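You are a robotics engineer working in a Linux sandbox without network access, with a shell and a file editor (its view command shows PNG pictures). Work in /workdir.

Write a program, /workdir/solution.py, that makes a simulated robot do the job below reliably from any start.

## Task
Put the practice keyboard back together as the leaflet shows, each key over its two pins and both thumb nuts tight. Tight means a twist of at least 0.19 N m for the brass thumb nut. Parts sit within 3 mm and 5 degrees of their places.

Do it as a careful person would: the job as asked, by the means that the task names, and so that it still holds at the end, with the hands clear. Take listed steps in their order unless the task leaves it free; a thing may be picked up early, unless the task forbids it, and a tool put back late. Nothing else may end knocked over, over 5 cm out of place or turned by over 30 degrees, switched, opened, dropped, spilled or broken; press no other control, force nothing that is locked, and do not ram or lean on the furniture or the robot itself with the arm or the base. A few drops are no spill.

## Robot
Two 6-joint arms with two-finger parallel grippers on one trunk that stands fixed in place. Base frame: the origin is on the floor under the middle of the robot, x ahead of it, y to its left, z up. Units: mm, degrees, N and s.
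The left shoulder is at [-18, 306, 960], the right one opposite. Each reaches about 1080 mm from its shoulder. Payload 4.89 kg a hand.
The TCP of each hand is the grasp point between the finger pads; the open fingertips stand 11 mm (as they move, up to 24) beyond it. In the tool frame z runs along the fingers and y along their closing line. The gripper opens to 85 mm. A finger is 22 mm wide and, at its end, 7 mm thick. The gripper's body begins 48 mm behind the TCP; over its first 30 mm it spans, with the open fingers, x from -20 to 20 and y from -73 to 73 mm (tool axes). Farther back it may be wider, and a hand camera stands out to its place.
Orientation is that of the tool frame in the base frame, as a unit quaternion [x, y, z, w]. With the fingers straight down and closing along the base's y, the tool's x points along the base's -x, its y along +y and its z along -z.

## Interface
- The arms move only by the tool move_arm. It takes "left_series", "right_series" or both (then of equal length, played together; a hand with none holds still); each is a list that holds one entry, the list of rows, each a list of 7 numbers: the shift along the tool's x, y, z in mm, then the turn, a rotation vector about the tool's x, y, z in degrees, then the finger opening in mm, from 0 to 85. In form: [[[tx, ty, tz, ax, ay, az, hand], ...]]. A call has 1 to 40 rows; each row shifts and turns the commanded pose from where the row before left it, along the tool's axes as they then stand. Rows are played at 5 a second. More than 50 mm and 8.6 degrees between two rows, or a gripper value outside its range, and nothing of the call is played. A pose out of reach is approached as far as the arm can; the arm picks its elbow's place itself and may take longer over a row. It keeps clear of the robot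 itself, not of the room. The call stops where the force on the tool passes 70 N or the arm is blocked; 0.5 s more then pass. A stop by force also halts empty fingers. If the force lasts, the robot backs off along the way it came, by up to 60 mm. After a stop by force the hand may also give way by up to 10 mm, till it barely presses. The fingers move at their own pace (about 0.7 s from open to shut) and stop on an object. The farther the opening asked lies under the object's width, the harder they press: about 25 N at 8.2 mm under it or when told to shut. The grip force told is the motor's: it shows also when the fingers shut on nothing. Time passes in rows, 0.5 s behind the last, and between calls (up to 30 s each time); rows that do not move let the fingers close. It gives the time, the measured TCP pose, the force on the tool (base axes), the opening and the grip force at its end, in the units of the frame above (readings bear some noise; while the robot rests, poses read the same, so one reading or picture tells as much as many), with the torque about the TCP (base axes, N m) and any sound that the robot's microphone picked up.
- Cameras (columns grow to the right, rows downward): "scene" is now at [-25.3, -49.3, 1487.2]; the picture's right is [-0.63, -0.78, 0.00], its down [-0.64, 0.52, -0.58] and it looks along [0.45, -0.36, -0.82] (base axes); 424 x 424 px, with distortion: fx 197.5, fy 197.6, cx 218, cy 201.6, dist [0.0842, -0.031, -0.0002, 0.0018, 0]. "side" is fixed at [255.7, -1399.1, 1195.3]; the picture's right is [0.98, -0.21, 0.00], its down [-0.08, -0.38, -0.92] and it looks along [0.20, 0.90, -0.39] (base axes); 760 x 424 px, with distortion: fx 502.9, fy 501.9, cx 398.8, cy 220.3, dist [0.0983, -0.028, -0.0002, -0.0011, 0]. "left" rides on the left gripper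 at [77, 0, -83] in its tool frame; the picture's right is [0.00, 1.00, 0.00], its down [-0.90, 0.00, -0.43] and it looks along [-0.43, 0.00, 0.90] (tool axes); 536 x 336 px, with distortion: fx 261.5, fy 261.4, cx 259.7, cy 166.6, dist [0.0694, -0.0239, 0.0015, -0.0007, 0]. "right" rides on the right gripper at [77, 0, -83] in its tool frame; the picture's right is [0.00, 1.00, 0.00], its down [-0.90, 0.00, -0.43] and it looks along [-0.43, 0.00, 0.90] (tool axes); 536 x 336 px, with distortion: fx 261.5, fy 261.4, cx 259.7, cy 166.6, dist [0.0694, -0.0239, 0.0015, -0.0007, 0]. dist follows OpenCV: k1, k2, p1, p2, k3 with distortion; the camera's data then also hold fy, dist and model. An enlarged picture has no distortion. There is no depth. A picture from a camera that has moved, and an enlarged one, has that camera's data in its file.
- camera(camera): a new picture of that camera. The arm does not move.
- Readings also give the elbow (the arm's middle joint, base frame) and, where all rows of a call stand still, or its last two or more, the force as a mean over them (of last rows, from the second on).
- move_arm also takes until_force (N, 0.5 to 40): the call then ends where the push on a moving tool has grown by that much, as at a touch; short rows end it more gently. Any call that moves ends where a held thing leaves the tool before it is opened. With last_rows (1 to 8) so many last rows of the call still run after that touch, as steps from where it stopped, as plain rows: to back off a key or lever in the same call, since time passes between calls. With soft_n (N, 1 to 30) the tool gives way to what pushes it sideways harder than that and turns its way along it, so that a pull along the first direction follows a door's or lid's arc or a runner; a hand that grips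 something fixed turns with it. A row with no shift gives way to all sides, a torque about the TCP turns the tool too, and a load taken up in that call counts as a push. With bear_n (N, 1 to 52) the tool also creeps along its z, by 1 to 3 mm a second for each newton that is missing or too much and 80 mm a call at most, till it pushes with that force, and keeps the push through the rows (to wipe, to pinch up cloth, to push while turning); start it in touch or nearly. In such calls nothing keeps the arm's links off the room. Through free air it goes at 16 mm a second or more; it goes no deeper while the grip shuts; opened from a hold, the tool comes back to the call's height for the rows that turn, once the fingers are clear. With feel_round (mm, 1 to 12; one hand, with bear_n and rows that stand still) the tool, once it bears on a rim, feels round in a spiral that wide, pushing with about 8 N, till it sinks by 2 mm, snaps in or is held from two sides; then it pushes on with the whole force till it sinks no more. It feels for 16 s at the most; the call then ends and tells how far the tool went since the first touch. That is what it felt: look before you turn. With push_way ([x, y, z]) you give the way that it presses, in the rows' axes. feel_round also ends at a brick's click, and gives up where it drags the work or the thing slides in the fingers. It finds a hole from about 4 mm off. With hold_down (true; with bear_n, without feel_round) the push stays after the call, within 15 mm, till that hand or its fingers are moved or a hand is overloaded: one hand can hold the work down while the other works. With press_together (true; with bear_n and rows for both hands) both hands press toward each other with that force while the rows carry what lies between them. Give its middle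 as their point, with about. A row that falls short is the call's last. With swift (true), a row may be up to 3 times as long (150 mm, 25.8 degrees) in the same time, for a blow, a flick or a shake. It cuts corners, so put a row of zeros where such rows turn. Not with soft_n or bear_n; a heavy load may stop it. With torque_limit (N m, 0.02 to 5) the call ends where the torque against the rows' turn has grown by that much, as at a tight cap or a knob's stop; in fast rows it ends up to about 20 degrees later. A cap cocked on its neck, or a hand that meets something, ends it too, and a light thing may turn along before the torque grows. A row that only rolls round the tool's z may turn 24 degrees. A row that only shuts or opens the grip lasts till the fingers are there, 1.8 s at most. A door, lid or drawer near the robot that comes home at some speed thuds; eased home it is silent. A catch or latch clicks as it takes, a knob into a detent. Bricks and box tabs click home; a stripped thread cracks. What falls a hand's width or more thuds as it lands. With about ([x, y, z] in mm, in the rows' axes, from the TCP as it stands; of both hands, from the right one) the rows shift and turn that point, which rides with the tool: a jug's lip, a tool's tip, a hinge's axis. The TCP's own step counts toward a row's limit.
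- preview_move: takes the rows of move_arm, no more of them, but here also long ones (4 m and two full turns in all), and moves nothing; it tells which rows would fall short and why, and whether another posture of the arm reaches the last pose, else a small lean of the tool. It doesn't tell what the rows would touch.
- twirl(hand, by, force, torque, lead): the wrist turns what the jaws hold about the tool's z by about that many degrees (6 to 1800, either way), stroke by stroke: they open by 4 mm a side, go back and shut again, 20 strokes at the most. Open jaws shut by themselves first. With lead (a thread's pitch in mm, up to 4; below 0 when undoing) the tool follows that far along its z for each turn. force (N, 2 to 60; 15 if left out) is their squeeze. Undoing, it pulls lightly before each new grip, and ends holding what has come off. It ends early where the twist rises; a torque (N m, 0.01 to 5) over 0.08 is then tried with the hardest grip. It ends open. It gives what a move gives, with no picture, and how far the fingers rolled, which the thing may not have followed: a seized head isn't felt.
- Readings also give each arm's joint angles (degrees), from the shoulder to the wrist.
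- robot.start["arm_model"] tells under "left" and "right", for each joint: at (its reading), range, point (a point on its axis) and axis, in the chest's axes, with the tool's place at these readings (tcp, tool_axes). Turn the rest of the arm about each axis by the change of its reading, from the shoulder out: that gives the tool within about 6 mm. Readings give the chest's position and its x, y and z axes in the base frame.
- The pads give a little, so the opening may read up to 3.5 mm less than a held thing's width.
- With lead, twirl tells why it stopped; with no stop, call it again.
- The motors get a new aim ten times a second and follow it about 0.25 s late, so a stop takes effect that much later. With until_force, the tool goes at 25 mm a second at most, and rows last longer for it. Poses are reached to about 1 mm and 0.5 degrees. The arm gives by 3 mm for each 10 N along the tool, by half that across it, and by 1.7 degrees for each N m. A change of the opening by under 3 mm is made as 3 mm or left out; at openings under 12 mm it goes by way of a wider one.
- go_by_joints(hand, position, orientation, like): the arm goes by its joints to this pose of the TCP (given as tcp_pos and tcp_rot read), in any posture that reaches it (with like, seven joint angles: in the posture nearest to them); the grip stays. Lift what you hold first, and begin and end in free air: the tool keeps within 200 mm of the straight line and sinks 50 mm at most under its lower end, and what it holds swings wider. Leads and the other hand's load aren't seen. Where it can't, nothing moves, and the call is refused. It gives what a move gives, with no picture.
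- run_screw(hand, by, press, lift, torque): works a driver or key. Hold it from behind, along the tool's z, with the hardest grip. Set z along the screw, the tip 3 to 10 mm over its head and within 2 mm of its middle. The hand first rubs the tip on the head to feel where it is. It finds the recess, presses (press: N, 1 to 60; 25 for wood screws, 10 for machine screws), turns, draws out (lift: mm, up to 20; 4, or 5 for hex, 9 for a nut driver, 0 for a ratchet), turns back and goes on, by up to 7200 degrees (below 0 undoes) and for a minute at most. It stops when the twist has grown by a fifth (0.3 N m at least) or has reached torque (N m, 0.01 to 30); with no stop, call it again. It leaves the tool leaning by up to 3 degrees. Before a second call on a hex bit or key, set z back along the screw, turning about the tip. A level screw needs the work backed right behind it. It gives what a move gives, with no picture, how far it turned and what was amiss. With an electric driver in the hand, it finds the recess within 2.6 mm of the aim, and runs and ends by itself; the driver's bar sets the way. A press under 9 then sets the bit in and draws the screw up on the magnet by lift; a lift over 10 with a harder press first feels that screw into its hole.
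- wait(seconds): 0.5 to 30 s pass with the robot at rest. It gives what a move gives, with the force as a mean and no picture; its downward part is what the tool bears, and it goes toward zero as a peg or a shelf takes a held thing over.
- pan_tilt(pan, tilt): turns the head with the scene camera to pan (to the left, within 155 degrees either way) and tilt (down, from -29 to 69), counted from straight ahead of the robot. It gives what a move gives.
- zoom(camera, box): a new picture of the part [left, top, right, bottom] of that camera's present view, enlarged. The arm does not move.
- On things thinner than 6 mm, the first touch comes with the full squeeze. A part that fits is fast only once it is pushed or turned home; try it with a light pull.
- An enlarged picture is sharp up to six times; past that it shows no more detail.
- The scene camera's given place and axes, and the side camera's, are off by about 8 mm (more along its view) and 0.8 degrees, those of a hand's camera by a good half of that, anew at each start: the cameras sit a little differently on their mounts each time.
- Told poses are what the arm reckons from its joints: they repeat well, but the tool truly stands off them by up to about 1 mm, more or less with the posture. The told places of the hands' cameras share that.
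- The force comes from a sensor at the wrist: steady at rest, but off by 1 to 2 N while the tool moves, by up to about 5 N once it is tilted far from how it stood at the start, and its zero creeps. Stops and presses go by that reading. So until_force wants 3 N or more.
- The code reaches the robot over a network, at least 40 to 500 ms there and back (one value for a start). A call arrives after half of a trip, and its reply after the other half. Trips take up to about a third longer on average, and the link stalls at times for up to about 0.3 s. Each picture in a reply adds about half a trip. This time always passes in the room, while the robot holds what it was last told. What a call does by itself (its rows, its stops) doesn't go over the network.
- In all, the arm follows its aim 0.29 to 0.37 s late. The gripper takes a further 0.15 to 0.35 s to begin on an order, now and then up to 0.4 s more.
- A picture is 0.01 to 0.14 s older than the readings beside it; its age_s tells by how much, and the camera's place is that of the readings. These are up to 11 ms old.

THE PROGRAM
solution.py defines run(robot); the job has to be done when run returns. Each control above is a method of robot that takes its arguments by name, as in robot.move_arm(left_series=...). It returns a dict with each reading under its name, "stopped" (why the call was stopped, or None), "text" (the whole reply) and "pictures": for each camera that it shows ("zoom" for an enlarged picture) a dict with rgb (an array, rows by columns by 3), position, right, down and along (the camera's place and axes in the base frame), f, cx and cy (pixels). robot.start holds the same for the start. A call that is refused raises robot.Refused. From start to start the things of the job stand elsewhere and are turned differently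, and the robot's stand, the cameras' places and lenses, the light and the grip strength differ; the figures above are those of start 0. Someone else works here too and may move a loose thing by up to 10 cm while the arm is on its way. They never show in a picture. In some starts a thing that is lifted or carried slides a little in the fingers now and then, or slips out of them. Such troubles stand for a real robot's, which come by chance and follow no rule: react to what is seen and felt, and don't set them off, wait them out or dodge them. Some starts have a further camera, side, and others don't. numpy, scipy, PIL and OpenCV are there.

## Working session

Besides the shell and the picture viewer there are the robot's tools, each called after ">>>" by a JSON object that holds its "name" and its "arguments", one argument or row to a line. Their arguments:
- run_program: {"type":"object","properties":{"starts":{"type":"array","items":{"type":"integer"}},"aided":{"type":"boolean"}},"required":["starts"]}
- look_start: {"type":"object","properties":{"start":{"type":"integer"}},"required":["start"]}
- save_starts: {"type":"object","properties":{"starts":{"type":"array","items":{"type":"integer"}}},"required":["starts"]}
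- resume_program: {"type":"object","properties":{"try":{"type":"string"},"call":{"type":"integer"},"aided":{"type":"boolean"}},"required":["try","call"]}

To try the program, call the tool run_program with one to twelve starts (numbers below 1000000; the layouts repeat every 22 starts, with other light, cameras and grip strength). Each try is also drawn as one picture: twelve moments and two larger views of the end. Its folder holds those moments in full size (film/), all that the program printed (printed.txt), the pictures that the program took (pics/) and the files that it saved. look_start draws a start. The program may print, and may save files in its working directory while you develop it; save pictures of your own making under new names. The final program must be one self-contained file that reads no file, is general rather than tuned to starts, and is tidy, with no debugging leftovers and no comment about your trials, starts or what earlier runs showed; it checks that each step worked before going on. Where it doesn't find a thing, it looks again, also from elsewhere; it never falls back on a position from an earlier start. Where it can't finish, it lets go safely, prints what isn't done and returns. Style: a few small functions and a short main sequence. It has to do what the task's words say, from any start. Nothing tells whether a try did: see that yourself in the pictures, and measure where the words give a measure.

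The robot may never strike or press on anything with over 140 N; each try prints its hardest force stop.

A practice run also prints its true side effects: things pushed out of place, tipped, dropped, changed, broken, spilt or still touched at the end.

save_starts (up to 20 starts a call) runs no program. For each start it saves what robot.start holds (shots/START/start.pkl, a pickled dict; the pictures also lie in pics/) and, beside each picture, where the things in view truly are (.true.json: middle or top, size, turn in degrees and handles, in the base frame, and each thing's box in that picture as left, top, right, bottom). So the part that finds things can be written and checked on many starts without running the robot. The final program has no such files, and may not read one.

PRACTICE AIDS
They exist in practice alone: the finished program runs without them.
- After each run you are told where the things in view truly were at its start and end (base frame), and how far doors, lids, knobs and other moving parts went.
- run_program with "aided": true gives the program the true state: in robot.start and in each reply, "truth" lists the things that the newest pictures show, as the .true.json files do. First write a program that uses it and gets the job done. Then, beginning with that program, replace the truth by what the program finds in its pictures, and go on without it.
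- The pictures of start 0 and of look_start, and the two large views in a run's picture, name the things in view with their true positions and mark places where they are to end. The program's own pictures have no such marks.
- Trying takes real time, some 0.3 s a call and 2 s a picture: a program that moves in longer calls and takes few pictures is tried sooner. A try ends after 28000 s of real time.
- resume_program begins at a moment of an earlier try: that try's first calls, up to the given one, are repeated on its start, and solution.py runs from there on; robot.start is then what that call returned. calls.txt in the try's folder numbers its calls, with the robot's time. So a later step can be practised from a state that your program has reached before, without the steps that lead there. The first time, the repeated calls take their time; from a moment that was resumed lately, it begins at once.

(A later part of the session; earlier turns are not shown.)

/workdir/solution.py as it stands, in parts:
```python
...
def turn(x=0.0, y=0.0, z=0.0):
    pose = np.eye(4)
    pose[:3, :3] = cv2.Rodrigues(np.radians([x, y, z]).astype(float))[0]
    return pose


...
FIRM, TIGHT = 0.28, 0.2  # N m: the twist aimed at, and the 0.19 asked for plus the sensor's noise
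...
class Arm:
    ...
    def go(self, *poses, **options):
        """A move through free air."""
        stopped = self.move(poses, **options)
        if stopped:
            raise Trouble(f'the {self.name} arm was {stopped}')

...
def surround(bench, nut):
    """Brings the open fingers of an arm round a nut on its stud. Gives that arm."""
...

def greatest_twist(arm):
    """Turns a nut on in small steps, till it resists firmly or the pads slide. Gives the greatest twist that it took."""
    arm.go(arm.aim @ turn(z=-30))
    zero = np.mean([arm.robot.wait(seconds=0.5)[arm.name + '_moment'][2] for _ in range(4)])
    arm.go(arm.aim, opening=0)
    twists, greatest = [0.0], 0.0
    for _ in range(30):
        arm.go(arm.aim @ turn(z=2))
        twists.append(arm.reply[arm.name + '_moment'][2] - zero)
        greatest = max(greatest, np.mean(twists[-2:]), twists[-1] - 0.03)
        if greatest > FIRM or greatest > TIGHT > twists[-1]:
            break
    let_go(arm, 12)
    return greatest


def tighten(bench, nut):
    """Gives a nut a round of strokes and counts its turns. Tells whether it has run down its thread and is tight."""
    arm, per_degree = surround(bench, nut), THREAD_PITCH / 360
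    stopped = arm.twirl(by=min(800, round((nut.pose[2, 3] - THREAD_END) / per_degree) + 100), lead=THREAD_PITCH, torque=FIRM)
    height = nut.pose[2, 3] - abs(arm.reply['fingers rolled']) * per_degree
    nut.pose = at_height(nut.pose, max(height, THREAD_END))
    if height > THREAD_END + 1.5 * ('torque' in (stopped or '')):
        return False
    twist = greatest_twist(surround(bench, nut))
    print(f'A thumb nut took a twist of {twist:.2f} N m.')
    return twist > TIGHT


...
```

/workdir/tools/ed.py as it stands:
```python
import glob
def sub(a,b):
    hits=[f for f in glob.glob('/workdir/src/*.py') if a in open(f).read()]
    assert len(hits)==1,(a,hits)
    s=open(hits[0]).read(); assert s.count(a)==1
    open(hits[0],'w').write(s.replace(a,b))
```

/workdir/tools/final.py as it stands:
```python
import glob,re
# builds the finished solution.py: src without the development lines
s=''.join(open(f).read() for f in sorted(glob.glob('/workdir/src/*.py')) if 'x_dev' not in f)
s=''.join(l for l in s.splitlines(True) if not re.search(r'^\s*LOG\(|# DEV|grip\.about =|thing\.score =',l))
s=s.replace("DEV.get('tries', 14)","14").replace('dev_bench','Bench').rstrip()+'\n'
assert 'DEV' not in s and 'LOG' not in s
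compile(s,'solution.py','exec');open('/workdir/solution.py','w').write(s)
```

```bash
cd /workdir && mkdir -p bak/v11 && cp src/* bak/v11/ && cat > tools/e9.py <<'EOF'
from ed import *
sub('''def greatest_twist(arm):
    """Turns a nut on in small steps, till it resists firmly or the pads slide. Gives the greatest twist that it took."""
    arm.go(arm.aim @ turn(z=-30))
''','''def greatest_twist(arm, back, greatest):
    """Turns a nut on in small steps, till it resists firmly or the pads slide. Gives the greatest twist so far."""
    arm.go(arm.aim @ turn(z=-back))
''')
sub("    twists, greatest = [0.0], 0.0\n","    twists = [0.0]\n")
sub("        if greatest > FIRM or greatest > TIGHT > twists[-1]:\n","        if greatest > FIRM or greatest > TIGHT and twists[-1] < max(twists) - 0.06:\n")
sub('''    twist = greatest_twist(surround(bench, nut))
''','''    twist = 0.0
    for back in (30, 15, 0):
        twist = greatest_twist(surround(bench, nut), back, twist)
        if twist > FIRM:
            break
''')
EOF
cd tools && python e9.py && cd .. && python tools/final.py && wc solution.py && awk 'length>125' solution.py; python -m pyflakes solution.py; cat src/h_look.py src/d_mat.py
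```

```text
 1508  9977 75643 solution.py
# ---------------------------------------------------------------- looking round

def rise(arm, **options):
    """Straight up, till the hand and what it holds are over everything on the mat."""
    if arm.raised(arm.aim)[2, 3] > arm.aim[2, 3] + 1:
        arm.go(arm.raised(arm.aim), **options)


def cruise(arm, goal, opening=None):
    """Takes the hand to a pose, or as far down toward it as is clear of everything on the mat."""
    rise(arm)
    arm.go(*arm.way_to(goal), opening=opening, rest=2)
    off = to_six(inv(arm.aim) @ arm.pose)
    if norm(off[:3]) > 3:
        arm.aim = shift(*(arm.pose - arm.aim)[:3, 3]) @ arm.aim @ turn(*off[3:] / 2)


def park(arm):
    home = shift(330, arm.side * 640, 1100) @ turn(z=arm.side * 30) @ DOWN
    if norm((arm.aim - home)[:3, 3]) > 20:
        arm.go(at_height(arm.aim, max(arm.aim[2, 3], 1000)))
        cruise(arm, home)


def travel(bench, arm, goal, opening=None):
    park(bench.other(arm))
    cruise(arm, goal, opening)


def view_from(bench, arm, target, far, yaw, tilt=(0, 0, 0), aside=0.0, points=None):
    """Looks at the target from a pose as near to the wanted one as the arm and the room allow."""
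    inward = np.cross(unit((target - arm.base) * (1, 1, 0)), UP)
    sight = shift(*-apply(CAMERA, (aside, -0.18 * far, far)))
    for lean, spin in cheapest_first((abs(lean) + abs(spin) / 5, lean, spin)
                                     for lean in range(-30, 50, 10) for spin in range(-175, 180, 25)):
        pose = shift(*target) @ turn(*inward * lean) @ turn(*tilt) @ turn(z=yaw + spin) @ DOWN @ sight
        if has_room(arm, pose, WIDE_OPEN, bench.furniture(), 40) and arm.has_way(pose):
            with suppress(OutOfReach):
                travel(bench, arm, pose, None if arm.held else WIDE_OPEN)
                return [arm.look(points)]
    return []


def arm_for(bench, point, arms):
    """The arm nearest to a point, with a preference for the one nearest to the mat."""
    main = min(arms, key=lambda arm: norm(bench.mat[:3, 3] - arm.base))
    return min(arms, key=lambda arm: norm(point - arm.base) - 200 * (arm is main))


def arm_at_frame(bench):
    return min(bench.seeing(), key=lambda arm: norm((arm.pose - bench.frame)[:3, 3]) - 1000 * bool(arm.held))


def wide_views(bench, spots, arms, far=330):
    """Whole pictures of spots on the mat, first with one arm and then with the other."""
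    spots = apply(bench.mat, [(u, v, 0) for u, v in spots])
    return [view for arm in arms for spot in spots if arm_for(bench, spot, arms) is arm
            for view in view_from(bench, arm, spot, far, heading(bench.mat[:3, 1]))]


def survey(bench, arms):
    """Pictures of the whole mat and its surroundings, each time from other places."""
    columns = next(bench.survey_columns)
    spots = [(u, v) for k, u in enumerate(np.linspace(420, -420, columns)) for v in (-130, 130)[::1 - 2 * (k % 2)]]
    return wide_views(bench, spots, arms, far=430 - 20 * columns)


def close_views(bench, arm, thing, base, lean=0):
    """Enlarged pictures of a thing from its two sides, with as much as fits in of the base that it lies on."""
    around = np.vstack([part.corners + offset for part in (thing, base) for offset in corners([(-15, 15, -15, 15, 0, 0)])])
    target, along = (2 * thing.middle + base.middle) / 3, unit(thing.pose[:3, 1] * (1, 1, 0))
    return [view for tilt in np.outer((-24, 24), along) + np.cross(UP, along) * lean
            for view in view_from(bench, arm, target, 270, heading(target - arm.base), tilt, points=around)]


def calibrate(bench, arm):
    """Learns how the hand's camera sits on its mount, from six views of the key frame."""
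    frame = Thing(FRAME, bench.frame)
    yaw, views = heading(frame.middle - arm.base), []
    for far in (290, 340):
        for spin, pitch, roll, aside in ((-75, 0, 0, 0), (0, -25, 0, -110), (0, 22, 0, 0),
                                         (0, 0, -20, 110), (0, 0, 20, -110), (75, 0, 0, 0)):
            tilt = apply(turn(z=yaw), (roll, pitch, 0))
            views += view_from(bench, arm, frame.middle, far, yaw + spin, tilt, aside, frame.corners)
        pose, agreeing = solve_mount(arm.mount, solve_mount(arm.mount, bench.frame, views)[0], views)
        LOG('calibrate', arm.name, len(views), agreeing, to_six(arm.mount), to_six(pose))
        if agreeing >= max(5, 0.7 * len(views)):
            bench.frame, arm.calibrated = pose, True
            return


def take_stock(bench, views, least=FAINT):
    """Forgets the loose parts that the views should show and don't, and searches them for missing ones."""
    for thing in list(bench.loose):
        near = [view for view in nearest_views(views, thing.middle) if view.shows(thing.corners).all()]
        if near and fit(thing, near, (1, 1, 1, 0.3, 0.3, 0.3), bench.things(but=thing), searches=0)[0] < 0.4:
            LOG('gone', thing.shape.name)
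            bench.loose.remove(thing)
    LOG('sought', len(bench.missing()))
    bench.loose += discover(bench.missing(), views, bench.mat, bench.things(), bench.furniture()[2], least)
    LOG('stock', len(bench.loose) + len(bench.seated), keep=views)


def search_near(bench, point):
    """Takes stock round a point, leaving faint matches out. Gives the pictures."""
    u, v, _ = apply(inv(bench.mat), point)
    views = wide_views(bench, [(u - 80, v - 40), (u, v + 40), (u + 80, v - 40)], bench.seeing(), far=300)
    take_stock(bench, views, FAIR)
    return views


def looked_at(view):
    """A level pose where a camera's axis meets the table, with its y away from the robot."""
    eye, gaze = view.pose[:3, 3], view.pose[:3, 2]
    point = eye + gaze * (MAT_HEIGHT - eye[2]) / gaze[2]
    return shift(*point) @ turn(z=heading(point) - 90)


def look_over(bench):
    """Finds the mat, the key frame, the leaflet and the parts, and calibrates the cameras of the arms that are near."""
    overview = [View(bench.robot.start['pictures']['scene'])]
    bench.mat = looked_at(overview[0])
    for far in (540, 600, 480):
        overview += wide_views(bench, [(330, 0), (0, 60), (-330, 0)], bench.arms, far)
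        bench.mat = spot_mat(overview, looked_at(overview[0]))
        views = survey(bench, bench.arms)
        overview += views
        for arm in bench.arms[::-1]:
            frame = spot_frame(views, bench.mat)[1]
            if frame and any(view.mount is arm.mount for view in views):
                bench.frame = bench.frame if bench.seeing() else frame.pose
                calibrate(bench, arm)
        views = [view for view in views if any(view.mount is arm.mount for arm in bench.seeing())]
        support, mat = best(fit(Thing(MAT, bench.mat @ shift(u, v)), views, (12, 12, 0.5, 0.05, 0.05, 1), searches=4)
                            for u in range(-75, 76, 25) for v in (0, -25, 25))
        LOG('mat', round(support, 2), mat and to_six(inv(bench.mat) @ mat.pose))
        if support > 0.5:
            bench.mat = shift(*mat.pose[:3, 3]) @ turn(z=heading(mat.pose[:3, 0]))
            support, leaflet = spot_leaflet(views, bench.mat)
            LOG('leaflet', round(support, 2), to_six(inv(bench.mat) @ leaflet.pose))
            bench.leaflet = leaflet if support > 0.5 else None
            return take_stock(bench, views)
    raise Trouble('the mat with the key frame was not found')


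def choose(bench, shape):
    """Of the loose parts of a shape: one that lies on the key frame, or else the easiest to take."""
    def ease(part):
        room = [part.gap(other) for other in bench.things(but=part)]
        return room[0] < 20 and part.middle[2] > bench.frame[2, 3] + 18 or room[0] < 0, part.pose[2, 2] * 50 + min(25, *room)
    return max((part for part in bench.loose if part.shape is shape), key=ease, default=None)


def inspect(bench, thing):
    """A close look at a loose part. Gives a score and what is really there, which may be another white key."""
    views = close_views(bench, arm_for(bench, thing.middle, bench.seeing()), thing, thing)
    others, patch = bench.things(but=thing), shift(*thing.middle) @ turn(z=heading(thing.pose[:3, 1]) - 90)
    scored = [rated(thing, views, (3, 3, 3, 2, 4, 2), others)]
    scored += readings(patch, [thing.shape], ROLLS, views, bench.mat, others)
    if thing.shape in KEYS and best(scored)[0] < 0.95:
        scored += readings(patch, KEYS[len(bench.seated) - 1:], ROLLS, views, bench.mat, others)
    score, seen = best(scored)  # DEV
    LOG('close', round(score, 2), seen.shape.name, to_six(inv(thing.pose) @ seen.pose), 'at', apply(inv(bench.mat), seen.middle).round(), roll_of(seen.pose), keep=views, things=[seen])
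    return best(scored)


def locate(bench, shape):
    """Finds a loose part of that shape. Where one is missing, it is sought nearby and then everywhere."""
    last_seen = bench.frame[:3, 3]
    for _ in range(4):
        if shape in bench.missing():
            views = search_near(bench, last_seen)
            if shape in bench.missing():
                take_stock(bench, views + survey(bench, bench.seeing()))
        thing = choose(bench, shape)
        if not thing:
            break
        (score, seen), last_seen = inspect(bench, thing), thing.middle
        bench.loose.remove(thing)
        if score > 0.55:
            bench.loose = [Thing(shape, part.pose) if part.shape is seen.shape else part for part in bench.loose] + [seen]
            if seen.shape is shape:
                return seen
    raise Trouble(f'the {shape.name} was not found')


def see_frame(bench, views, hiding=()):
    """Follows the key frame, which slides easily, by its own edges and those of the parts on it."""
    others = bench.things()[1:] + list(hiding)

    def fit_at(x):
        return fit(Thing(bench.built, bench.frame @ shift(x)), views, (3, 3, 0.7, 0.15, 0.15, 1), others)

    support, seen = fit_at(0)
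    LOG('   frame', round(support, 2), to_six(inv(bench.frame) @ seen.pose))
    if support < 0.47 or support < 0.62 and any(fit_at(x)[0] > support + 0.05 for x in (-24, -14, 14, 24)):
        raise Trouble('the keyboard is not where it was')
    bench.frame = seen.pose


def seek_frame(bench):
    """Finds the key frame again, from far enough to see all of it even if it has been moved."""
    level = shift(*bench.frame[:2, 3], bench.mat[2, 3] + 3) @ turn(z=heading(bench.frame[:3, 0]))
    (u, v, _), arm = apply(inv(bench.mat), level[:3, 3]), arm_at_frame(bench)
    views, scored = wide_views(bench, [(u - 50, v - 30), (u + 50, v - 30)], [arm]), []
    hiding = [Thing(arm.held.shape, view.tool @ arm.held.pose) for view in views if arm.held]
    near, far = range(-12, 13, 12), range(-108, 109, 18)
    for steps, yaws, enough in ((near, (0,), 0.57), (far, (0,), 0.52), (far, (-12, 12, -24, 24), 0.42)):
        scored += [fit(Thing(bench.built, level @ shift(x, y) @ turn(z=yaw)), views, (8, 8, 1, 0.15, 0.15, 4), hiding, 2)
                   for x in steps for y in steps for yaw in yaws]
        support, seen = best(scored)
        LOG('seek', round(support, 2), to_six(inv(bench.frame) @ seen.pose), keep=views)
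        if support > enough:
            bench.frame = seen.pose
            return


def overhang(thing, view):
    """From 0 to 1: how much the colour just inside a white key's near end differs from that a little farther in."""
    if thing.shape.colour != 'white':
        return 0.0
    ends = [(box[:2].mean(), y, box[5]) for box in thing.shape.boxes for y in box[2:4]
            if abs(y - thing.shape.middle[1]) == thing.shape.size[1] / 2]
    end = np.array(min(ends, key=lambda point: norm(apply(thing.pose, point) - view.pose[:3, 3])))
    pair = apply(thing.pose, end - np.sign(end[1]) * np.array([(0, 1, 0), (0, 5, 0)]))
    outer, inner = view.colours(view.project(pair)) + 30
    return np.interp(abs(np.log(outer / inner)).max(), (0.1, 0.3), (0, 1))


def see_held(arm, view):
    """Finds how the part lies in the fingers, where it may have slid or swung."""
    gripped, tips = Thing(arm.held.shape, arm.pose @ arm.held.pose), arm.pose @ shift(z=tip_reach(arm.width) - 4)

    def doubt(seen):
        risen = (apply(seen.pose @ inv(gripped.pose), tips[:3, 3]) - tips[:3, 3])[2]
        moved = abs(seen.corners - gripped.corners).max()
        return 0.15 * overhang(seen, view) + 0.04 * np.log1p(moved) + 0.05 * max(0.0, risen - 1)

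    scored = [fit(gripped, [view], (0.7, 0.3, 0.1, 0.2, 0.3, 0.5))]
    swings, slack = (0, -4, 4, -9, 9, -15, 15), (0.7, 3, 1.5, 2, 0.3, 0.5)
    if gripped.shape is NUT:  # too small for one picture to tell its height and tilt
        swings, slack = (0,), (0.7, 3, 0.05, 0.1, 0.1, 0.1)
    for swing, slide in itertools.product(swings, (0, -8, 8, -16, 16)):
        guess = Thing(gripped.shape, tips @ turn(y=swing) @ inv(tips) @ gripped.pose @ shift(y=slide))
        scored.append(fit(guess, [view], slack))
    score, thing = best((support - doubt(seen), seen) for support, seen in scored)
    LOG('   held', round(score, 2), round(scored[0][0], 2), to_six(inv(gripped.pose) @ thing.pose), keep=[view], things=[thing])
    if score < 0.3:
        raise Trouble(f'the {thing.shape.name} does not show clearly in the fingers')
    return thing


# ---------------------------------------------------------------- finding the mat

def blueness(rgb):
    return (rgb[..., 2] - rgb[..., 0]) / (rgb[..., 2] + rgb[..., 0] + 20)


def ground_grid(pose, half_x, half_y, step):
    x, y = np.meshgrid(np.arange(-half_x, half_x + step, step), np.arange(-half_y, half_y + step, step))
    return apply(pose, np.stack([x, y, 0 * x], -1))


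def spot_mat(views, near):
    """The mat is the rectangle that is much bluer than the wood round it. Its y points away from the robot."""
    woods, scored = [np.percentile(blueness(view.rgb), 10) for view in views], []
    for yaw in np.arange(-90, 90, 2.0):
        grid = ground_grid(near @ turn(z=yaw), 900, 650, 10)
        votes = []
        for view, wood in zip(views, woods):
            rgb = view.colours(view.project(grid))
            blue, shown = blueness(rgb) - wood, view.shows(grid.reshape(-1, 3)).reshape(grid.shape[:2])
            votes.append(shown * (((blue > 0.38) & (blue < 0.75) & (rgb.min(2) > 40)) - 1.0 * (blue < 0.3)))
        vote = np.sum(votes, 0) / np.maximum(np.count_nonzero(votes, axis=0), 1)
        sums = [cv2.boxFilter(vote, -1, tuple(int(side / 10) + rim for side in MAT.size[:2]), normalize=False)
                for rim in (-10, 0, 10)]
        score = (sums[1] - 0.7 * sums[0]) - (sums[2] - sums[1])
        score[norm(grid - near[:3, 3], axis=2) > 400] = -np.inf
        scored.append((score.max(), shift(*grid.reshape(-1, 3)[score.argmax()] - near[:3, 3]) @ near @ turn(z=yaw)))
    return best(scored)[1]
python3.13: No module named pyflakes
```

>>> {"name": "run_program", "arguments": {
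  "starts": [142,143,145,146,147,148,149,150,151,152,153,157]
}}

```text
start 142: the program ran to its end; ended at 1364 s after 960 calls; force stops 0; side effects: none; picture: runs/039_start142/film.png
truly, at the start (base frame, mm): key frame middle [453.0, -666.0, 798.0], turned 0.0 degrees; red dot key middle [340.0, -308.0, 769.0], turned -90.0 degrees; black key middle [329.0, -780.0, 775.0], turned -90.0 degrees; orange dot key middle [530.0, -364.0, 769.0], turned -90.0 degrees; black key middle [329.0, -828.0, 775.0], turned -90.0 degrees; yellow dot key middle [340.0, -196.0, 769.0], turned -90.0 degrees; green dot key middle [253.0, -546.0, 769.0], turned -164.0 degrees; black key middle [329.0, -876.0, 775.0], turned -90.0 degrees; teal dot key middle [516.0, -142.0, 760.0], turned 96.0 degrees; black key middle [329.0, -924.0, 775.0], turned -90.0 degrees; blue dot key middle [340.0, -252.0, 769.0], turned -90.0 degrees; black key middle [315.0, -981.0, 775.0], turned 69.0 degrees; purple dot key middle [530.0, -420.0, 769.0], turned -90.0 degrees; wide red dot key middle [340.0, -364.0, 769.0], turned -90.0 degrees; contact strip middle [447.0, -903.0, 764.0], turned 102.0 degrees; cheek block middle [530.0, -252.0, 776.0], turned -90.0 degrees
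truly, at the end (base frame, mm): key frame middle [454.0, -665.0, 798.0], turned 0.0 degrees; red dot key middle [372.0, -664.0, 799.0], turned 0.0 degrees; black key middle [504.0, -640.0, 805.0], turned -1.0 degrees; orange dot key middle [395.0, -664.0, 799.0], turned 0.0 degrees; black key middle [409.0, -640.0, 805.0], turned 0.0 degrees; yellow dot key middle [418.0, -664.0, 799.0], turned 1.0 degrees; green dot key middle [441.0, -664.0, 799.0], turned 0.0 degrees; black key middle [381.0, -640.0, 805.0], turned 0.0 degrees; teal dot key middle [465.0, -663.0, 799.0], turned 0.0 degrees; black key middle [450.0, -640.0, 805.0], turned 0.0 degrees; blue dot key middle [489.0, -663.0, 799.0], turned 0.0 degrees; black key middle [477.0, -640.0, 805.0], turned 0.0 degrees; purple dot key middle [513.0, -663.0, 799.0], turned 0.0 degrees; wide red dot key middle [536.0, -664.0, 799.0], turned 0.0 degrees; contact strip middle [453.0, -651.0, 782.0], turned -180.0 degrees; cheek block middle [348.0, -663.0, 794.0], turned 0.0 degrees
A thumb nut took a twist of 0.28 N m.
A thumb nut took a twist of 0.29 N m.
The keyboard is together and both thumb nuts are tight.

start 143: the program ran to its end; ended at 1794 s after 1109 calls; force stops 0; side effects: none; picture: runs/039_start143/film.png
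truly, at the start (base frame, mm): key frame middle [581.0, -107.0, 798.0], turned 123.0 degrees; red dot key middle [540.0, 192.0, 769.0], turned -90.0 degrees; black key middle [529.0, -280.0, 775.0], turned -90.0 degrees; orange dot key middle [730.0, 136.0, 769.0], turned -90.0 degrees; black key middle [516.0, -334.0, 775.0], turned 73.0 degrees; yellow dot key middle [540.0, 304.0, 769.0], turned -90.0 degrees; green dot key middle [540.0, 80.0, 769.0], turned -90.0 degrees; black key middle [529.0, -376.0, 775.0], turned -90.0 degrees; teal dot key middle [730.0, 192.0, 769.0], turned -90.0 degrees; black key middle [504.0, -423.0, 775.0], turned 69.0 degrees; blue dot key middle [540.0, 248.0, 769.0], turned -90.0 degrees; black key middle [551.0, -519.0, 775.0], turned -81.0 degrees; purple dot key middle [847.0, 99.0, 767.0], turned 91.0 degrees; wide red dot key middle [540.0, 136.0, 769.0], turned -90.0 degrees; contact strip middle [650.0, -390.0, 764.0], turned -90.0 degrees; cheek block middle [730.0, 248.0, 776.0], turned -90.0 degrees
truly, at the end (base frame, mm): key frame middle [580.0, -107.0, 798.0], turned 123.0 degrees; red dot key middle [623.0, -176.0, 799.0], turned 123.0 degrees; black key middle [560.0, -123.0, 805.0], turned 123.0 degrees; orange dot key middle [611.0, -156.0, 799.0], turned 123.0 degrees; black key middle [531.0, -79.0, 805.0], turned 124.0 degrees; yellow dot key middle [598.0, -137.0, 799.0], turned 123.0 degrees; green dot key middle [585.0, -118.0, 799.0], turned 123.0 degrees; black key middle [547.0, -101.0, 805.0], turned 124.0 degrees; teal dot key middle [572.0, -98.0, 799.0], turned 123.0 degrees; black key middle [584.0, -157.0, 805.0], turned 124.0 degrees; blue dot key middle [560.0, -78.0, 799.0], turned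 124.0 degrees; black key middle [598.0, -181.0, 805.0], turned 123.0 degrees; purple dot key middle [546.0, -58.0, 799.0], turned 123.0 degrees; wide red dot key middle [534.0, -39.0, 799.0], turned 123.0 degrees; contact strip middle [567.0, -115.0, 782.0], turned -57.0 degrees; cheek block middle [636.0, -197.0, 794.0], turned 123.0 degrees
Mishap: the teal dot key is no longer where it was.
Mishap: the left arm was stopped in row 5 (left hand): the held thing left the tool; the commanded pose is now the measured one.
A thumb nut took a twist of 0.35 N m.
A thumb nut took a twist of 0.35 N m.
The keyboard is together and both thumb nuts are tight.

start 145: the program ran to its end; ended at 1646 s after 1675 calls; force stops 0; side effects: none; picture: runs/039_start145/film.png
truly, at the start (base frame, mm): key frame middle [689.0, -119.0, 798.0], turned -134.0 degrees; red dot key middle [423.0, 129.0, 769.0], turned -45.0 degrees; black key middle [749.0, -213.0, 775.0], turned -45.0 degrees; orange dot key middle [597.0, 223.0, 769.0], turned -45.0 degrees; black key middle [802.0, -229.0, 775.0], turned 157.0 degrees; yellow dot key middle [344.0, 208.0, 769.0], turned -45.0 degrees; green dot key middle [524.0, -25.0, 769.0], turned -71.0 degrees; black key middle [817.0, -281.0, 775.0], turned -45.0 degrees; teal dot key middle [557.0, 263.0, 769.0], turned -45.0 degrees; black key middle [850.0, -315.0, 775.0], turned -45.0 degrees; blue dot key middle [383.0, 168.0, 769.0], turned -45.0 degrees; black key middle [884.0, -349.0, 775.0], turned -45.0 degrees; purple dot key middle [636.0, 184.0, 769.0], turned -45.0 degrees; wide red dot key middle [489.0, 74.0, 769.0], turned 134.0 degrees; contact strip middle [748.0, -341.0, 761.0], turned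 135.0 degrees; cheek block middle [631.0, 373.0, 767.0], turned -133.0 degrees
truly, at the end (base frame, mm): key frame middle [689.0, -119.0, 798.0], turned -134.0 degrees; red dot key middle [748.0, -61.0, 799.0], turned -134.0 degrees; black key middle [673.0, -173.0, 805.0], turned -134.0 degrees; orange dot key middle [731.0, -79.0, 799.0], turned -134.0 degrees; black key middle [709.0, -134.0, 805.0], turned -134.0 degrees; yellow dot key middle [715.0, -95.0, 799.0], turned -134.0 degrees; green dot key middle [699.0, -112.0, 799.0], turned -134.0 degrees; black key middle [691.0, -153.0, 805.0], turned -135.0 degrees; teal dot key middle [683.0, -129.0, 799.0], turned -135.0 degrees; black key middle [758.0, -84.0, 805.0], turned -134.0 degrees; blue dot key middle [667.0, -146.0, 799.0], turned -134.0 degrees; black key middle [739.0, -105.0, 805.0], turned -134.0 degrees; purple dot key middle [650.0, -163.0, 799.0], turned -134.0 degrees; wide red dot key middle [633.0, -178.0, 799.0], turned -134.0 degrees; contact strip middle [700.0, -129.0, 782.0], turned -134.0 degrees; cheek block middle [616.0, -197.0, 794.0], turned -134.0 degrees
Mishap: the left arm was stopped in row 4 (left hand): the held thing left the tool; the commanded pose is now the measured one.
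Not done: seating the thumb nut, seating the thumb nut, tightening a thumb nut, tightening a thumb nut.

start 146: the program ran to its end; ended at 1711 s after 1083 calls; force stops 0; side effects: none; picture: runs/039_start146/film.png
truly, at the start (base frame, mm): key frame middle [662.0, -11.0, 798.0], turned 35.0 degrees; red dot key middle [423.0, 129.0, 769.0], turned -45.0 degrees; black key middle [706.0, -151.0, 775.0], turned 139.0 degrees; orange dot key middle [597.0, 223.0, 769.0], turned -45.0 degrees; black key middle [780.0, -229.0, 775.0], turned 92.0 degrees; yellow dot key middle [288.0, 233.0, 761.0], turned -168.0 degrees; green dot key middle [502.0, 49.0, 769.0], turned -45.0 degrees; black key middle [817.0, -281.0, 775.0], turned -45.0 degrees; teal dot key middle [557.0, 263.0, 769.0], turned -45.0 degrees; black key middle [850.0, -315.0, 775.0], turned -45.0 degrees; blue dot key middle [383.0, 168.0, 769.0], turned -45.0 degrees; black key middle [884.0, -349.0, 775.0], turned -45.0 degrees; purple dot key middle [636.0, 184.0, 769.0], turned -45.0 degrees; wide red dot key middle [462.0, 89.0, 769.0], turned -45.0 degrees; contact strip middle [974.0, -279.0, 764.0], turned 124.0 degrees; cheek block middle [518.0, 303.0, 776.0], turned -45.0 degrees
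truly, at the end (base frame, mm): key frame middle [661.0, -10.0, 798.0], turned 35.0 degrees; red dot key middle [593.0, -56.0, 799.0], turned 35.0 degrees; black key middle [588.0, -31.0, 805.0], turned 35.0 degrees; orange dot key middle [613.0, -43.0, 799.0], turned 35.0 degrees; black key middle [666.0, 23.0, 805.0], turned 35.0 degrees; yellow dot key middle [631.0, -28.0, 799.0], turned 35.0 degrees; green dot key middle [650.0, -15.0, 799.0], turned 35.0 degrees; black key middle [688.0, 39.0, 805.0], turned 35.0 degrees; teal dot key middle [670.0, -2.0, 799.0], turned 35.0 degrees; black key middle [610.0, -15.0, 805.0], turned 35.0 degrees; blue dot key middle [689.0, 11.0, 799.0], turned 35.0 degrees; black key middle [644.0, 9.0, 805.0], turned 35.0 degrees; purple dot key middle [708.0, 25.0, 799.0], turned 34.0 degrees; wide red dot key middle [728.0, 38.0, 799.0], turned 34.0 degrees; contact strip middle [652.0, 1.0, 782.0], turned -145.0 degrees; cheek block middle [574.0, -70.0, 794.0], turned 35.0 degrees
Mishap: the right arm was stopped in row 5 (right hand): the held thing left the tool; the commanded pose is now the measured one.
Mishap: the fingers met something on their way to the cheek block.
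A thumb nut took a twist of 0.35 N m.
A thumb nut took a twist of 0.39 N m.
The keyboard is together and both thumb nuts are tight.

start 147: the program ran to its end; ended at 1603 s after 1074 calls; force stops 0; side effects: none; picture: runs/039_start147/film.png
truly, at the start (base frame, mm): key frame middle [676.0, 11.0, 798.0], turned 142.0 degrees; red dot key middle [423.0, 199.0, 769.0], turned -45.0 degrees; black key middle [749.0, -142.0, 775.0], turned -45.0 degrees; orange dot key middle [597.0, 294.0, 769.0], turned -45.0 degrees; black key middle [773.0, -171.0, 775.0], turned 129.0 degrees; yellow dot key middle [325.0, 262.0, 769.0], turned 131.0 degrees; green dot key middle [527.0, -29.0, 769.0], turned -136.0 degrees; black key middle [817.0, -210.0, 775.0], turned -45.0 degrees; teal dot key middle [557.0, 334.0, 769.0], turned -45.0 degrees; black key middle [850.0, -244.0, 775.0], turned -45.0 degrees; blue dot key middle [383.0, 239.0, 769.0], turned -45.0 degrees; black key middle [893.0, -320.0, 775.0], turned 162.0 degrees; purple dot key middle [636.0, 255.0, 769.0], turned -45.0 degrees; wide red dot key middle [462.0, 160.0, 769.0], turned -45.0 degrees; contact strip middle [912.0, -134.0, 764.0], turned -45.0 degrees; cheek block middle [571.0, 433.0, 776.0], turned 146.0 degrees
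truly, at the end (base frame, mm): key frame middle [676.0, 11.0, 798.0], turned 142.0 degrees; red dot key middle [740.0, -41.0, 799.0], turned 142.0 degrees; black key middle [642.0, 6.0, 805.0], turned 142.0 degrees; orange dot key middle [721.0, -26.0, 799.0], turned 142.0 degrees; black key middle [621.0, 23.0, 805.0], turned 142.0 degrees; yellow dot key middle [702.0, -12.0, 799.0], turned 142.0 degrees; green dot key middle [684.0, 2.0, 799.0], turned 142.0 degrees; black key middle [718.0, -54.0, 805.0], turned 143.0 degrees; teal dot key middle [666.0, 17.0, 799.0], turned 142.0 degrees; black key middle [663.0, -11.0, 805.0], turned 143.0 degrees; blue dot key middle [647.0, 31.0, 799.0], turned 142.0 degrees; black key middle [695.0, -36.0, 805.0], turned 143.0 degrees; purple dot key middle [628.0, 45.0, 799.0], turned 142.0 degrees; wide red dot key middle [610.0, 59.0, 799.0], turned 142.0 degrees; contact strip middle [667.0, -1.0, 782.0], turned -38.0 degrees; cheek block middle [759.0, -55.0, 794.0], turned 142.0 degrees
Mishap: the blue dot key is no longer where it was.
Mishap: the black key does not go over its pins.
A thumb nut took a twist of 0.32 N m.
A thumb nut took a twist of 0.29 N m.
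The keyboard is together and both thumb nuts are tight.

start 148: the program ran to its end; ended at 1657 s after 1494 calls; force stops 0; side effects: none; picture: runs/039_start148/film.png
truly, at the start (base frame, mm): key frame middle [661.0, -121.0, 798.0], turned -78.0 degrees; red dot key middle [423.0, 58.0, 769.0], turned -45.0 degrees; black key middle [749.0, -284.0, 775.0], turned -45.0 degrees; orange dot key middle [597.0, 153.0, 769.0], turned -45.0 degrees; black key middle [783.0, -318.0, 775.0], turned -45.0 degrees; yellow dot key middle [344.0, 137.0, 769.0], turned -45.0 degrees; green dot key middle [481.0, -31.0, 769.0], turned -45.0 degrees; black key middle [817.0, -352.0, 775.0], turned -45.0 degrees; teal dot key middle [620.0, 260.0, 769.0], turned 147.0 degrees; black key middle [850.0, -386.0, 775.0], turned -45.0 degrees; blue dot key middle [295.0, 166.0, 760.0], turned -47.0 degrees; black key middle [884.0, -420.0, 775.0], turned -45.0 degrees; purple dot key middle [636.0, 113.0, 769.0], turned -45.0 degrees; wide red dot key middle [462.0, 18.0, 769.0], turned -45.0 degrees; contact strip middle [901.0, -287.0, 764.0], turned 140.0 degrees; cheek block middle [518.0, 232.0, 776.0], turned -45.0 degrees
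truly, at the end (base frame, mm): key frame middle [661.0, -120.0, 798.0], turned -78.0 degrees; red dot key middle [646.0, -39.0, 799.0], turned -78.0 degrees; black key middle [691.0, -138.0, 805.0], turned -77.0 degrees; orange dot key middle [651.0, -62.0, 799.0], turned -78.0 degrees; black key middle [685.0, -111.0, 805.0], turned -78.0 degrees; yellow dot key middle [656.0, -85.0, 799.0], turned -78.0 degrees; green dot key middle [661.0, -108.0, 799.0], turned -78.0 degrees; black key middle [670.0, -43.0, 805.0], turned -77.0 degrees; teal dot key middle [666.0, -131.0, 799.0], turned -78.0 degrees; black key middle [677.0, -71.0, 805.0], turned -78.0 degrees; blue dot key middle [670.0, -154.0, 799.0], turned -78.0 degrees; black key middle [696.0, -165.0, 805.0], turned -78.0 degrees; purple dot key middle [676.0, -177.0, 799.0], turned -78.0 degrees; wide red dot key middle [680.0, -200.0, 799.0], turned -78.0 degrees; contact strip middle [676.0, -118.0, 782.0], turned -78.0 degrees; cheek block middle [640.0, -17.0, 794.0], turned -78.0 degrees
Mishap: the black key does not go over its pins.
Mishap: the black key does not go over its pins.
A thumb nut took a twist of 0.32 N m.
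A thumb nut took a twist of 0.38 N m.
The keyboard is together and both thumb nuts are tight.

start 149: the program ran to its end; ended at 1707 s after 982 calls; force stops 0; side effects: none; picture: runs/039_start149/film.png
truly, at the start (base frame, mm): key frame middle [433.0, -550.0, 798.0], turned -90.0 degrees; red dot key middle [340.0, -258.0, 769.0], turned -90.0 degrees; black key middle [309.0, -731.0, 775.0], turned 88.0 degrees; orange dot key middle [530.0, -314.0, 769.0], turned -90.0 degrees; black key middle [329.0, -778.0, 775.0], turned -90.0 degrees; yellow dot key middle [340.0, -146.0, 769.0], turned -90.0 degrees; green dot key middle [340.0, -370.0, 769.0], turned -90.0 degrees; black key middle [329.0, -826.0, 775.0], turned -90.0 degrees; teal dot key middle [530.0, -258.0, 769.0], turned -90.0 degrees; black key middle [329.0, -874.0, 775.0], turned -90.0 degrees; blue dot key middle [340.0, -202.0, 769.0], turned -90.0 degrees; black key middle [401.0, -1022.0, 756.0], turned 94.0 degrees; purple dot key middle [530.0, -370.0, 769.0], turned -90.0 degrees; wide red dot key middle [340.0, -314.0, 769.0], turned -90.0 degrees; contact strip middle [450.0, -840.0, 764.0], turned -90.0 degrees; cheek block middle [530.0, -202.0, 776.0], turned -90.0 degrees
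truly, at the end (base frame, mm): key frame middle [433.0, -549.0, 798.0], turned -90.0 degrees; red dot key middle [434.0, -467.0, 799.0], turned -89.0 degrees; black key middle [459.0, -504.0, 805.0], turned -90.0 degrees; orange dot key middle [436.0, -491.0, 799.0], turned -90.0 degrees; black key middle [459.0, -572.0, 805.0], turned -90.0 degrees; yellow dot key middle [435.0, -514.0, 799.0], turned -90.0 degrees; green dot key middle [436.0, -537.0, 799.0], turned -90.0 degrees; black key middle [458.0, -476.0, 805.0], turned -90.0 degrees; teal dot key middle [435.0, -560.0, 799.0], turned -90.0 degrees; black key middle [459.0, -545.0, 805.0], turned -90.0 degrees; blue dot key middle [436.0, -584.0, 799.0], turned -90.0 degrees; black key middle [460.0, -599.0, 805.0], turned -89.0 degrees; purple dot key middle [435.0, -608.0, 799.0], turned -89.0 degrees; wide red dot key middle [437.0, -631.0, 799.0], turned -89.0 degrees; contact strip middle [449.0, -549.0, 782.0], turned -89.0 degrees; cheek block middle [436.0, -655.0, 794.0], turned -90.0 degrees
Mishap: the red dot key is no longer where it was.
A thumb nut took a twist of 0.33 N m.
A thumb nut took a twist of 0.30 N m.
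The keyboard is together and both thumb nuts are tight.

start 150: the program ran to its end; ended at 1782 s after 1035 calls; force stops 0; side effects: none; picture: runs/039_start150/film.png
truly, at the start (base frame, mm): key frame middle [660.0, -38.0, 798.0], turned 105.0 degrees; red dot key middle [423.0, 129.0, 769.0], turned -45.0 degrees; black key middle [749.0, -213.0, 775.0], turned -45.0 degrees; orange dot key middle [597.0, 223.0, 769.0], turned -45.0 degrees; black key middle [783.0, -247.0, 775.0], turned -45.0 degrees; yellow dot key middle [344.0, 208.0, 769.0], turned -45.0 degrees; green dot key middle [502.0, 49.0, 769.0], turned -45.0 degrees; black key middle [817.0, -281.0, 775.0], turned -45.0 degrees; teal dot key middle [557.0, 263.0, 769.0], turned -45.0 degrees; black key middle [850.0, -315.0, 775.0], turned -45.0 degrees; blue dot key middle [383.0, 168.0, 769.0], turned -45.0 degrees; black key middle [933.0, -351.0, 775.0], turned 57.0 degrees; purple dot key middle [636.0, 184.0, 769.0], turned -45.0 degrees; wide red dot key middle [462.0, 89.0, 769.0], turned -45.0 degrees; contact strip middle [912.0, -205.0, 764.0], turned -45.0 degrees; cheek block middle [518.0, 303.0, 776.0], turned -45.0 degrees
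truly, at the end (base frame, mm): key frame middle [660.0, -38.0, 798.0], turned 105.0 degrees; red dot key middle [679.0, -118.0, 799.0], turned 105.0 degrees; black key middle [647.0, -89.0, 805.0], turned 105.0 degrees; orange dot key middle [673.0, -96.0, 799.0], turned 105.0 degrees; black key middle [635.0, -49.0, 805.0], turned 105.0 degrees; yellow dot key middle [667.0, -73.0, 799.0], turned 105.0 degrees; green dot key middle [661.0, -50.0, 799.0], turned 105.0 degrees; black key middle [654.0, -116.0, 805.0], turned 105.0 degrees; teal dot key middle [654.0, -28.0, 799.0], turned 105.0 degrees; black key middle [622.0, 3.0, 805.0], turned 105.0 degrees; blue dot key middle [648.0, -5.0, 799.0], turned 105.0 degrees; black key middle [629.0, -23.0, 805.0], turned 105.0 degrees; purple dot key middle [642.0, 17.0, 799.0], turned 105.0 degrees; wide red dot key middle [637.0, 40.0, 799.0], turned 105.0 degrees; contact strip middle [645.0, -42.0, 782.0], turned 105.0 degrees; cheek block middle [630.0, 63.0, 794.0], turned 105.0 degrees
Mishap: the right arm was stopped in row 5 (right hand): the held thing left the tool; the commanded pose is now the measured one.
A thumb nut took a twist of 0.33 N m.
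A thumb nut took a twist of 0.29 N m.
The keyboard is together and both thumb nuts are tight.

start 151: the program ran to its end; ended at 1649 s after 892 calls; force stops 0; side effects: none; picture: runs/039_start151/film.png
truly, at the start (base frame, mm): key frame middle [433.0, -600.0, 798.0], turned -90.0 degrees; red dot key middle [340.0, -308.0, 769.0], turned -90.0 degrees; black key middle [329.0, -780.0, 775.0], turned -90.0 degrees; orange dot key middle [663.0, -357.0, 766.0], turned -80.0 degrees; black key middle [329.0, -828.0, 775.0], turned -90.0 degrees; yellow dot key middle [340.0, -196.0, 769.0], turned -90.0 degrees; green dot key middle [332.0, -243.0, 769.0], turned -90.0 degrees; black key middle [350.0, -892.0, 775.0], turned -87.0 degrees; teal dot key middle [530.0, -308.0, 769.0], turned -90.0 degrees; black key middle [329.0, -924.0, 775.0], turned -90.0 degrees; blue dot key middle [278.0, -554.0, 769.0], turned -11.0 degrees; black key middle [379.0, -1002.0, 775.0], turned 162.0 degrees; purple dot key middle [530.0, -420.0, 769.0], turned -90.0 degrees; wide red dot key middle [340.0, -364.0, 769.0], turned -90.0 degrees; contact strip middle [450.0, -890.0, 764.0], turned -90.0 degrees; cheek block middle [530.0, -252.0, 776.0], turned -90.0 degrees
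truly, at the end (base frame, mm): key frame middle [434.0, -599.0, 798.0], turned -90.0 degrees; red dot key middle [435.0, -517.0, 799.0], turned -90.0 degrees; black key middle [458.0, -526.0, 805.0], turned -89.0 degrees; orange dot key middle [435.0, -541.0, 799.0], turned -90.0 degrees; black key middle [459.0, -555.0, 805.0], turned -89.0 degrees; yellow dot key middle [435.0, -564.0, 799.0], turned -89.0 degrees; green dot key middle [436.0, -587.0, 799.0], turned -90.0 degrees; black key middle [459.0, -623.0, 805.0], turned -90.0 degrees; teal dot key middle [435.0, -611.0, 799.0], turned -90.0 degrees; black key middle [460.0, -649.0, 805.0], turned -90.0 degrees; blue dot key middle [436.0, -634.0, 799.0], turned -90.0 degrees; black key middle [459.0, -595.0, 805.0], turned -90.0 degrees; purple dot key middle [435.0, -658.0, 799.0], turned -89.0 degrees; wide red dot key middle [435.0, -682.0, 799.0], turned -90.0 degrees; contact strip middle [448.0, -600.0, 782.0], turned -90.0 degrees; cheek block middle [435.0, -706.0, 794.0], turned -90.0 degrees
Mishap: the purple dot key is no longer where it was.
A thumb nut took a twist of 0.30 N m.
A thumb nut took a twist of 0.21 N m.
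The keyboard is together and both thumb nuts are tight.

start 152: the program ran to its end; ended at 1874 s after 1231 calls; force stops 0; side effects: none; picture: runs/039_start152/film.png
truly, at the start (base frame, mm): key frame middle [433.0, -100.0, 798.0], turned -90.0 degrees; red dot key middle [340.0, 192.0, 769.0], turned -90.0 degrees; black key middle [329.0, -280.0, 775.0], turned -90.0 degrees; orange dot key middle [530.0, 136.0, 769.0], turned -90.0 degrees; black key middle [329.0, -328.0, 775.0], turned -90.0 degrees; yellow dot key middle [340.0, 304.0, 769.0], turned -90.0 degrees; green dot key middle [289.0, 7.0, 769.0], turned 2.0 degrees; black key middle [335.0, -386.0, 775.0], turned 85.0 degrees; teal dot key middle [586.0, 358.0, 760.0], turned 92.0 degrees; black key middle [309.0, -435.0, 775.0], turned 80.0 degrees; blue dot key middle [340.0, 248.0, 769.0], turned -90.0 degrees; black key middle [329.0, -472.0, 775.0], turned -90.0 degrees; purple dot key middle [620.0, 89.0, 769.0], turned -87.0 degrees; wide red dot key middle [340.0, 136.0, 769.0], turned -90.0 degrees; contact strip middle [438.0, -347.0, 764.0], turned -76.0 degrees; cheek block middle [530.0, 248.0, 776.0], turned -90.0 degrees
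truly, at the end (base frame, mm): key frame middle [433.0, -100.0, 798.0], turned -90.0 degrees; red dot key middle [435.0, -18.0, 799.0], turned -90.0 degrees; black key middle [459.0, -55.0, 805.0], turned -90.0 degrees; orange dot key middle [435.0, -41.0, 799.0], turned -90.0 degrees; black key middle [460.0, -27.0, 805.0], turned -90.0 degrees; yellow dot key middle [435.0, -65.0, 799.0], turned -90.0 degrees; green dot key middle [435.0, -88.0, 799.0], turned -90.0 degrees; black key middle [460.0, -96.0, 805.0], turned -91.0 degrees; teal dot key middle [435.0, -111.0, 799.0], turned -90.0 degrees; black key middle [459.0, -123.0, 805.0], turned -90.0 degrees; blue dot key middle [435.0, -136.0, 799.0], turned -91.0 degrees; black key middle [460.0, -150.0, 805.0], turned -90.0 degrees; purple dot key middle [436.0, -159.0, 799.0], turned -90.0 degrees; wide red dot key middle [435.0, -182.0, 799.0], turned -91.0 degrees; contact strip middle [449.0, -99.0, 782.0], turned 90.0 degrees; cheek block middle [436.0, 6.0, 794.0], turned -90.0 degrees
Mishap: the left arm fell short of its goal.
Mishap: the left arm fell short of its goal.
Mishap: the left arm fell short of its goal.
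Mishap: the right arm was stopped in row 5 (right hand): the held thing left the tool; the commanded pose is now the measured one.
A thumb nut took a twist of 0.29 N m.
A thumb nut took a twist of 0.34 N m.
The keyboard is together and both thumb nuts are tight.

start 153: the program ran to its end; ended at 1547 s after 1180 calls; force stops 0; side effects: none; picture: runs/039_start153/film.png
truly, at the start (base frame, mm): key frame middle [677.0, -243.0, 798.0], turned -42.0 degrees; red dot key middle [458.0, -48.0, 769.0], turned -45.0 degrees; black key middle [885.0, -254.0, 775.0], turned -132.0 degrees; orange dot key middle [632.0, 47.0, 769.0], turned -45.0 degrees; black key middle [818.0, -424.0, 775.0], turned -45.0 degrees; yellow dot key middle [379.0, 31.0, 769.0], turned -45.0 degrees; green dot key middle [537.0, -127.0, 769.0], turned -45.0 degrees; black key middle [852.0, -458.0, 775.0], turned -45.0 degrees; teal dot key middle [704.0, 168.0, 766.0], turned -45.0 degrees; black key middle [886.0, -492.0, 775.0], turned -45.0 degrees; blue dot key middle [419.0, -8.0, 769.0], turned -45.0 degrees; black key middle [920.0, -526.0, 775.0], turned -45.0 degrees; purple dot key middle [672.0, 7.0, 769.0], turned -45.0 degrees; wide red dot key middle [498.0, -88.0, 769.0], turned -45.0 degrees; contact strip middle [948.0, -382.0, 764.0], turned -45.0 degrees; cheek block middle [637.0, 196.0, 775.0], turned 111.0 degrees
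truly, at the end (base frame, mm): key frame middle [677.0, -243.0, 798.0], turned -42.0 degrees; red dot key middle [618.0, -187.0, 799.0], turned -42.0 degrees; black key middle [640.0, -175.0, 805.0], turned -41.0 degrees; orange dot key middle [635.0, -202.0, 799.0], turned -42.0 degrees; black key middle [661.0, -194.0, 805.0], turned -42.0 degrees; yellow dot key middle [652.0, -218.0, 799.0], turned -42.0 degrees; green dot key middle [670.0, -233.0, 799.0], turned -42.0 degrees; black key middle [692.0, -221.0, 805.0], turned -42.0 degrees; teal dot key middle [686.0, -250.0, 799.0], turned -42.0 degrees; black key middle [731.0, -258.0, 805.0], turned -42.0 degrees; blue dot key middle [704.0, -265.0, 799.0], turned -42.0 degrees; black key middle [712.0, -239.0, 805.0], turned -42.0 degrees; purple dot key middle [723.0, -280.0, 799.0], turned -41.0 degrees; wide red dot key middle [740.0, -297.0, 799.0], turned -42.0 degrees; contact strip middle [687.0, -232.0, 782.0], turned -42.0 degrees; cheek block middle [758.0, -311.0, 794.0], turned -42.0 degrees
Mishap: the rail does not go over its pins.
A thumb nut took a twist of 0.30 N m.
A thumb nut took a twist of 0.31 N m.
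The keyboard is together and both thumb nuts are tight.

start 157: the program ran to its end; ended at 1401 s after 964 calls; force stops 0; side effects: none; picture: runs/039_start157/film.png
truly, at the start (base frame, mm): key frame middle [512.0, -629.0, 798.0], turned -97.0 degrees; red dot key middle [283.0, -626.0, 769.0], turned 16.0 degrees; black key middle [340.0, -780.0, 775.0], turned -68.0 degrees; orange dot key middle [638.0, -407.0, 768.0], turned 98.0 degrees; black key middle [364.0, -852.0, 775.0], turned -101.0 degrees; yellow dot key middle [325.0, -223.0, 769.0], turned -108.0 degrees; green dot key middle [345.0, -579.0, 769.0], turned -3.0 degrees; black key middle [329.0, -926.0, 775.0], turned -90.0 degrees; teal dot key middle [530.0, -358.0, 769.0], turned -90.0 degrees; black key middle [329.0, -974.0, 775.0], turned -90.0 degrees; blue dot key middle [340.0, -302.0, 769.0], turned -90.0 degrees; black key middle [329.0, -1022.0, 775.0], turned -90.0 degrees; purple dot key middle [530.0, -470.0, 769.0], turned -90.0 degrees; wide red dot key middle [340.0, -414.0, 769.0], turned -90.0 degrees; contact strip middle [453.0, -974.0, 764.0], turned -82.0 degrees; cheek block middle [618.0, -303.0, 776.0], turned -96.0 degrees
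truly, at the end (base frame, mm): key frame middle [512.0, -628.0, 798.0], turned -97.0 degrees; red dot key middle [524.0, -547.0, 799.0], turned -97.0 degrees; black key middle [543.0, -587.0, 805.0], turned -97.0 degrees; orange dot key middle [522.0, -570.0, 799.0], turned -97.0 degrees; black key middle [538.0, -628.0, 805.0], turned -97.0 degrees; yellow dot key middle [519.0, -594.0, 799.0], turned -97.0 degrees; green dot key middle [516.0, -617.0, 799.0], turned -97.0 degrees; black key middle [546.0, -559.0, 805.0], turned -97.0 degrees; teal dot key middle [513.0, -640.0, 799.0], turned -97.0 degrees; black key middle [532.0, -682.0, 805.0], turned -96.0 degrees; blue dot key middle [511.0, -663.0, 799.0], turned -97.0 degrees; black key middle [535.0, -654.0, 805.0], turned -97.0 degrees; purple dot key middle [507.0, -687.0, 799.0], turned -97.0 degrees; wide red dot key middle [504.0, -710.0, 799.0], turned -97.0 degrees; contact strip middle [527.0, -630.0, 782.0], turned -97.0 degrees; cheek block middle [502.0, -734.0, 794.0], turned -97.0 degrees
Mishap: the contact strip could not be lined up.
A thumb nut took a twist of 0.29 N m.
A thumb nut took a twist of 0.38 N m.
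The keyboard is together and both thumb nuts are tight.
```

```bash
cd /workdir; cp solution.py bak/solution_039.py; mkdir -p keep039 && cp -r runs/039_start145 keep039/
cat > tools/tile.py <<'EOF'
import sys,glob,re,os
from PIL import Image,ImageDraw
run=sys.argv[1]
ds=sorted(glob.glob(f'/workdir/runs/{run}_start*'))
W,H=500,314
im=Image.new('RGB',(W*4,H*((len(ds)+3)//4)))
for k,d in enumerate(ds):
    fs=sorted(glob.glob(d+'/pics/*zoom.png'),key=lambda f:int(re.findall(r'\d+',os.path.basename(f))[0]))
    if not fs: continue
    p=Image.open(fs[-1]).convert('RGB').resize((W,H)); ImageDraw.Draw(p).text((5,5),d[-8:],fill=(255,0,0))
    im.paste(p,(k%4*W,k//4*H))
im.save(f'/workdir/view/tile_{run}.png')
EOF
python tools/tile.py 039; ls runs/039_start145 runs/039_start145/film; ls runs/039_start145/pics | wc -l; tail -30 runs/039_start145/calls.txt | cut -c1-200
```

```text
runs/039_start145:
calls.txt
film
film.png
pics
printed.txt
solution.py

runs/039_start145/film:
00_0s.png
01_42s.png
02_105s.png
03_173s.png
04_250s.png
05_390s.png
06_546s.png
07_849s.png
08_995s.png
09_1167s.png
10_1441s.png
11_1646s.png
446
1646 1607.8 s zoom
1647 1607.9 s preview_move
1648 1608.0 s preview_move
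1649 1608.1 s preview_move
1650 1608.2 s preview_move
1651 1608.2 s preview_move
1652 1608.3 s preview_move
1653 1608.4 s preview_move
1654 1608.5 s preview_move
1655 1608.5 s preview_move
1656 1608.6 s preview_move
1657 1608.7 s preview_move
1658 1608.7 s preview_move
1659 1608.8 s preview_move
1660 1610.0 s move_arm
1661 1615.5 s move_arm
1662 1620.7 s move_arm
1663 1622.2 s move_arm
1664 1622.3 s zoom
1665 1623.5 s move_arm
1666 1626.0 s move_arm
1667 1627.4 s move_arm
1668 1629.1 s move_arm
1669 1629.2 s preview_move
1670 1630.6 s move_arm
1671 1636.3 s move_arm
1672 1638.1 s move_arm
1673 1639.8 s move_arm
1674 1641.4 s move_arm
1675 1646.4 s move_arm
```

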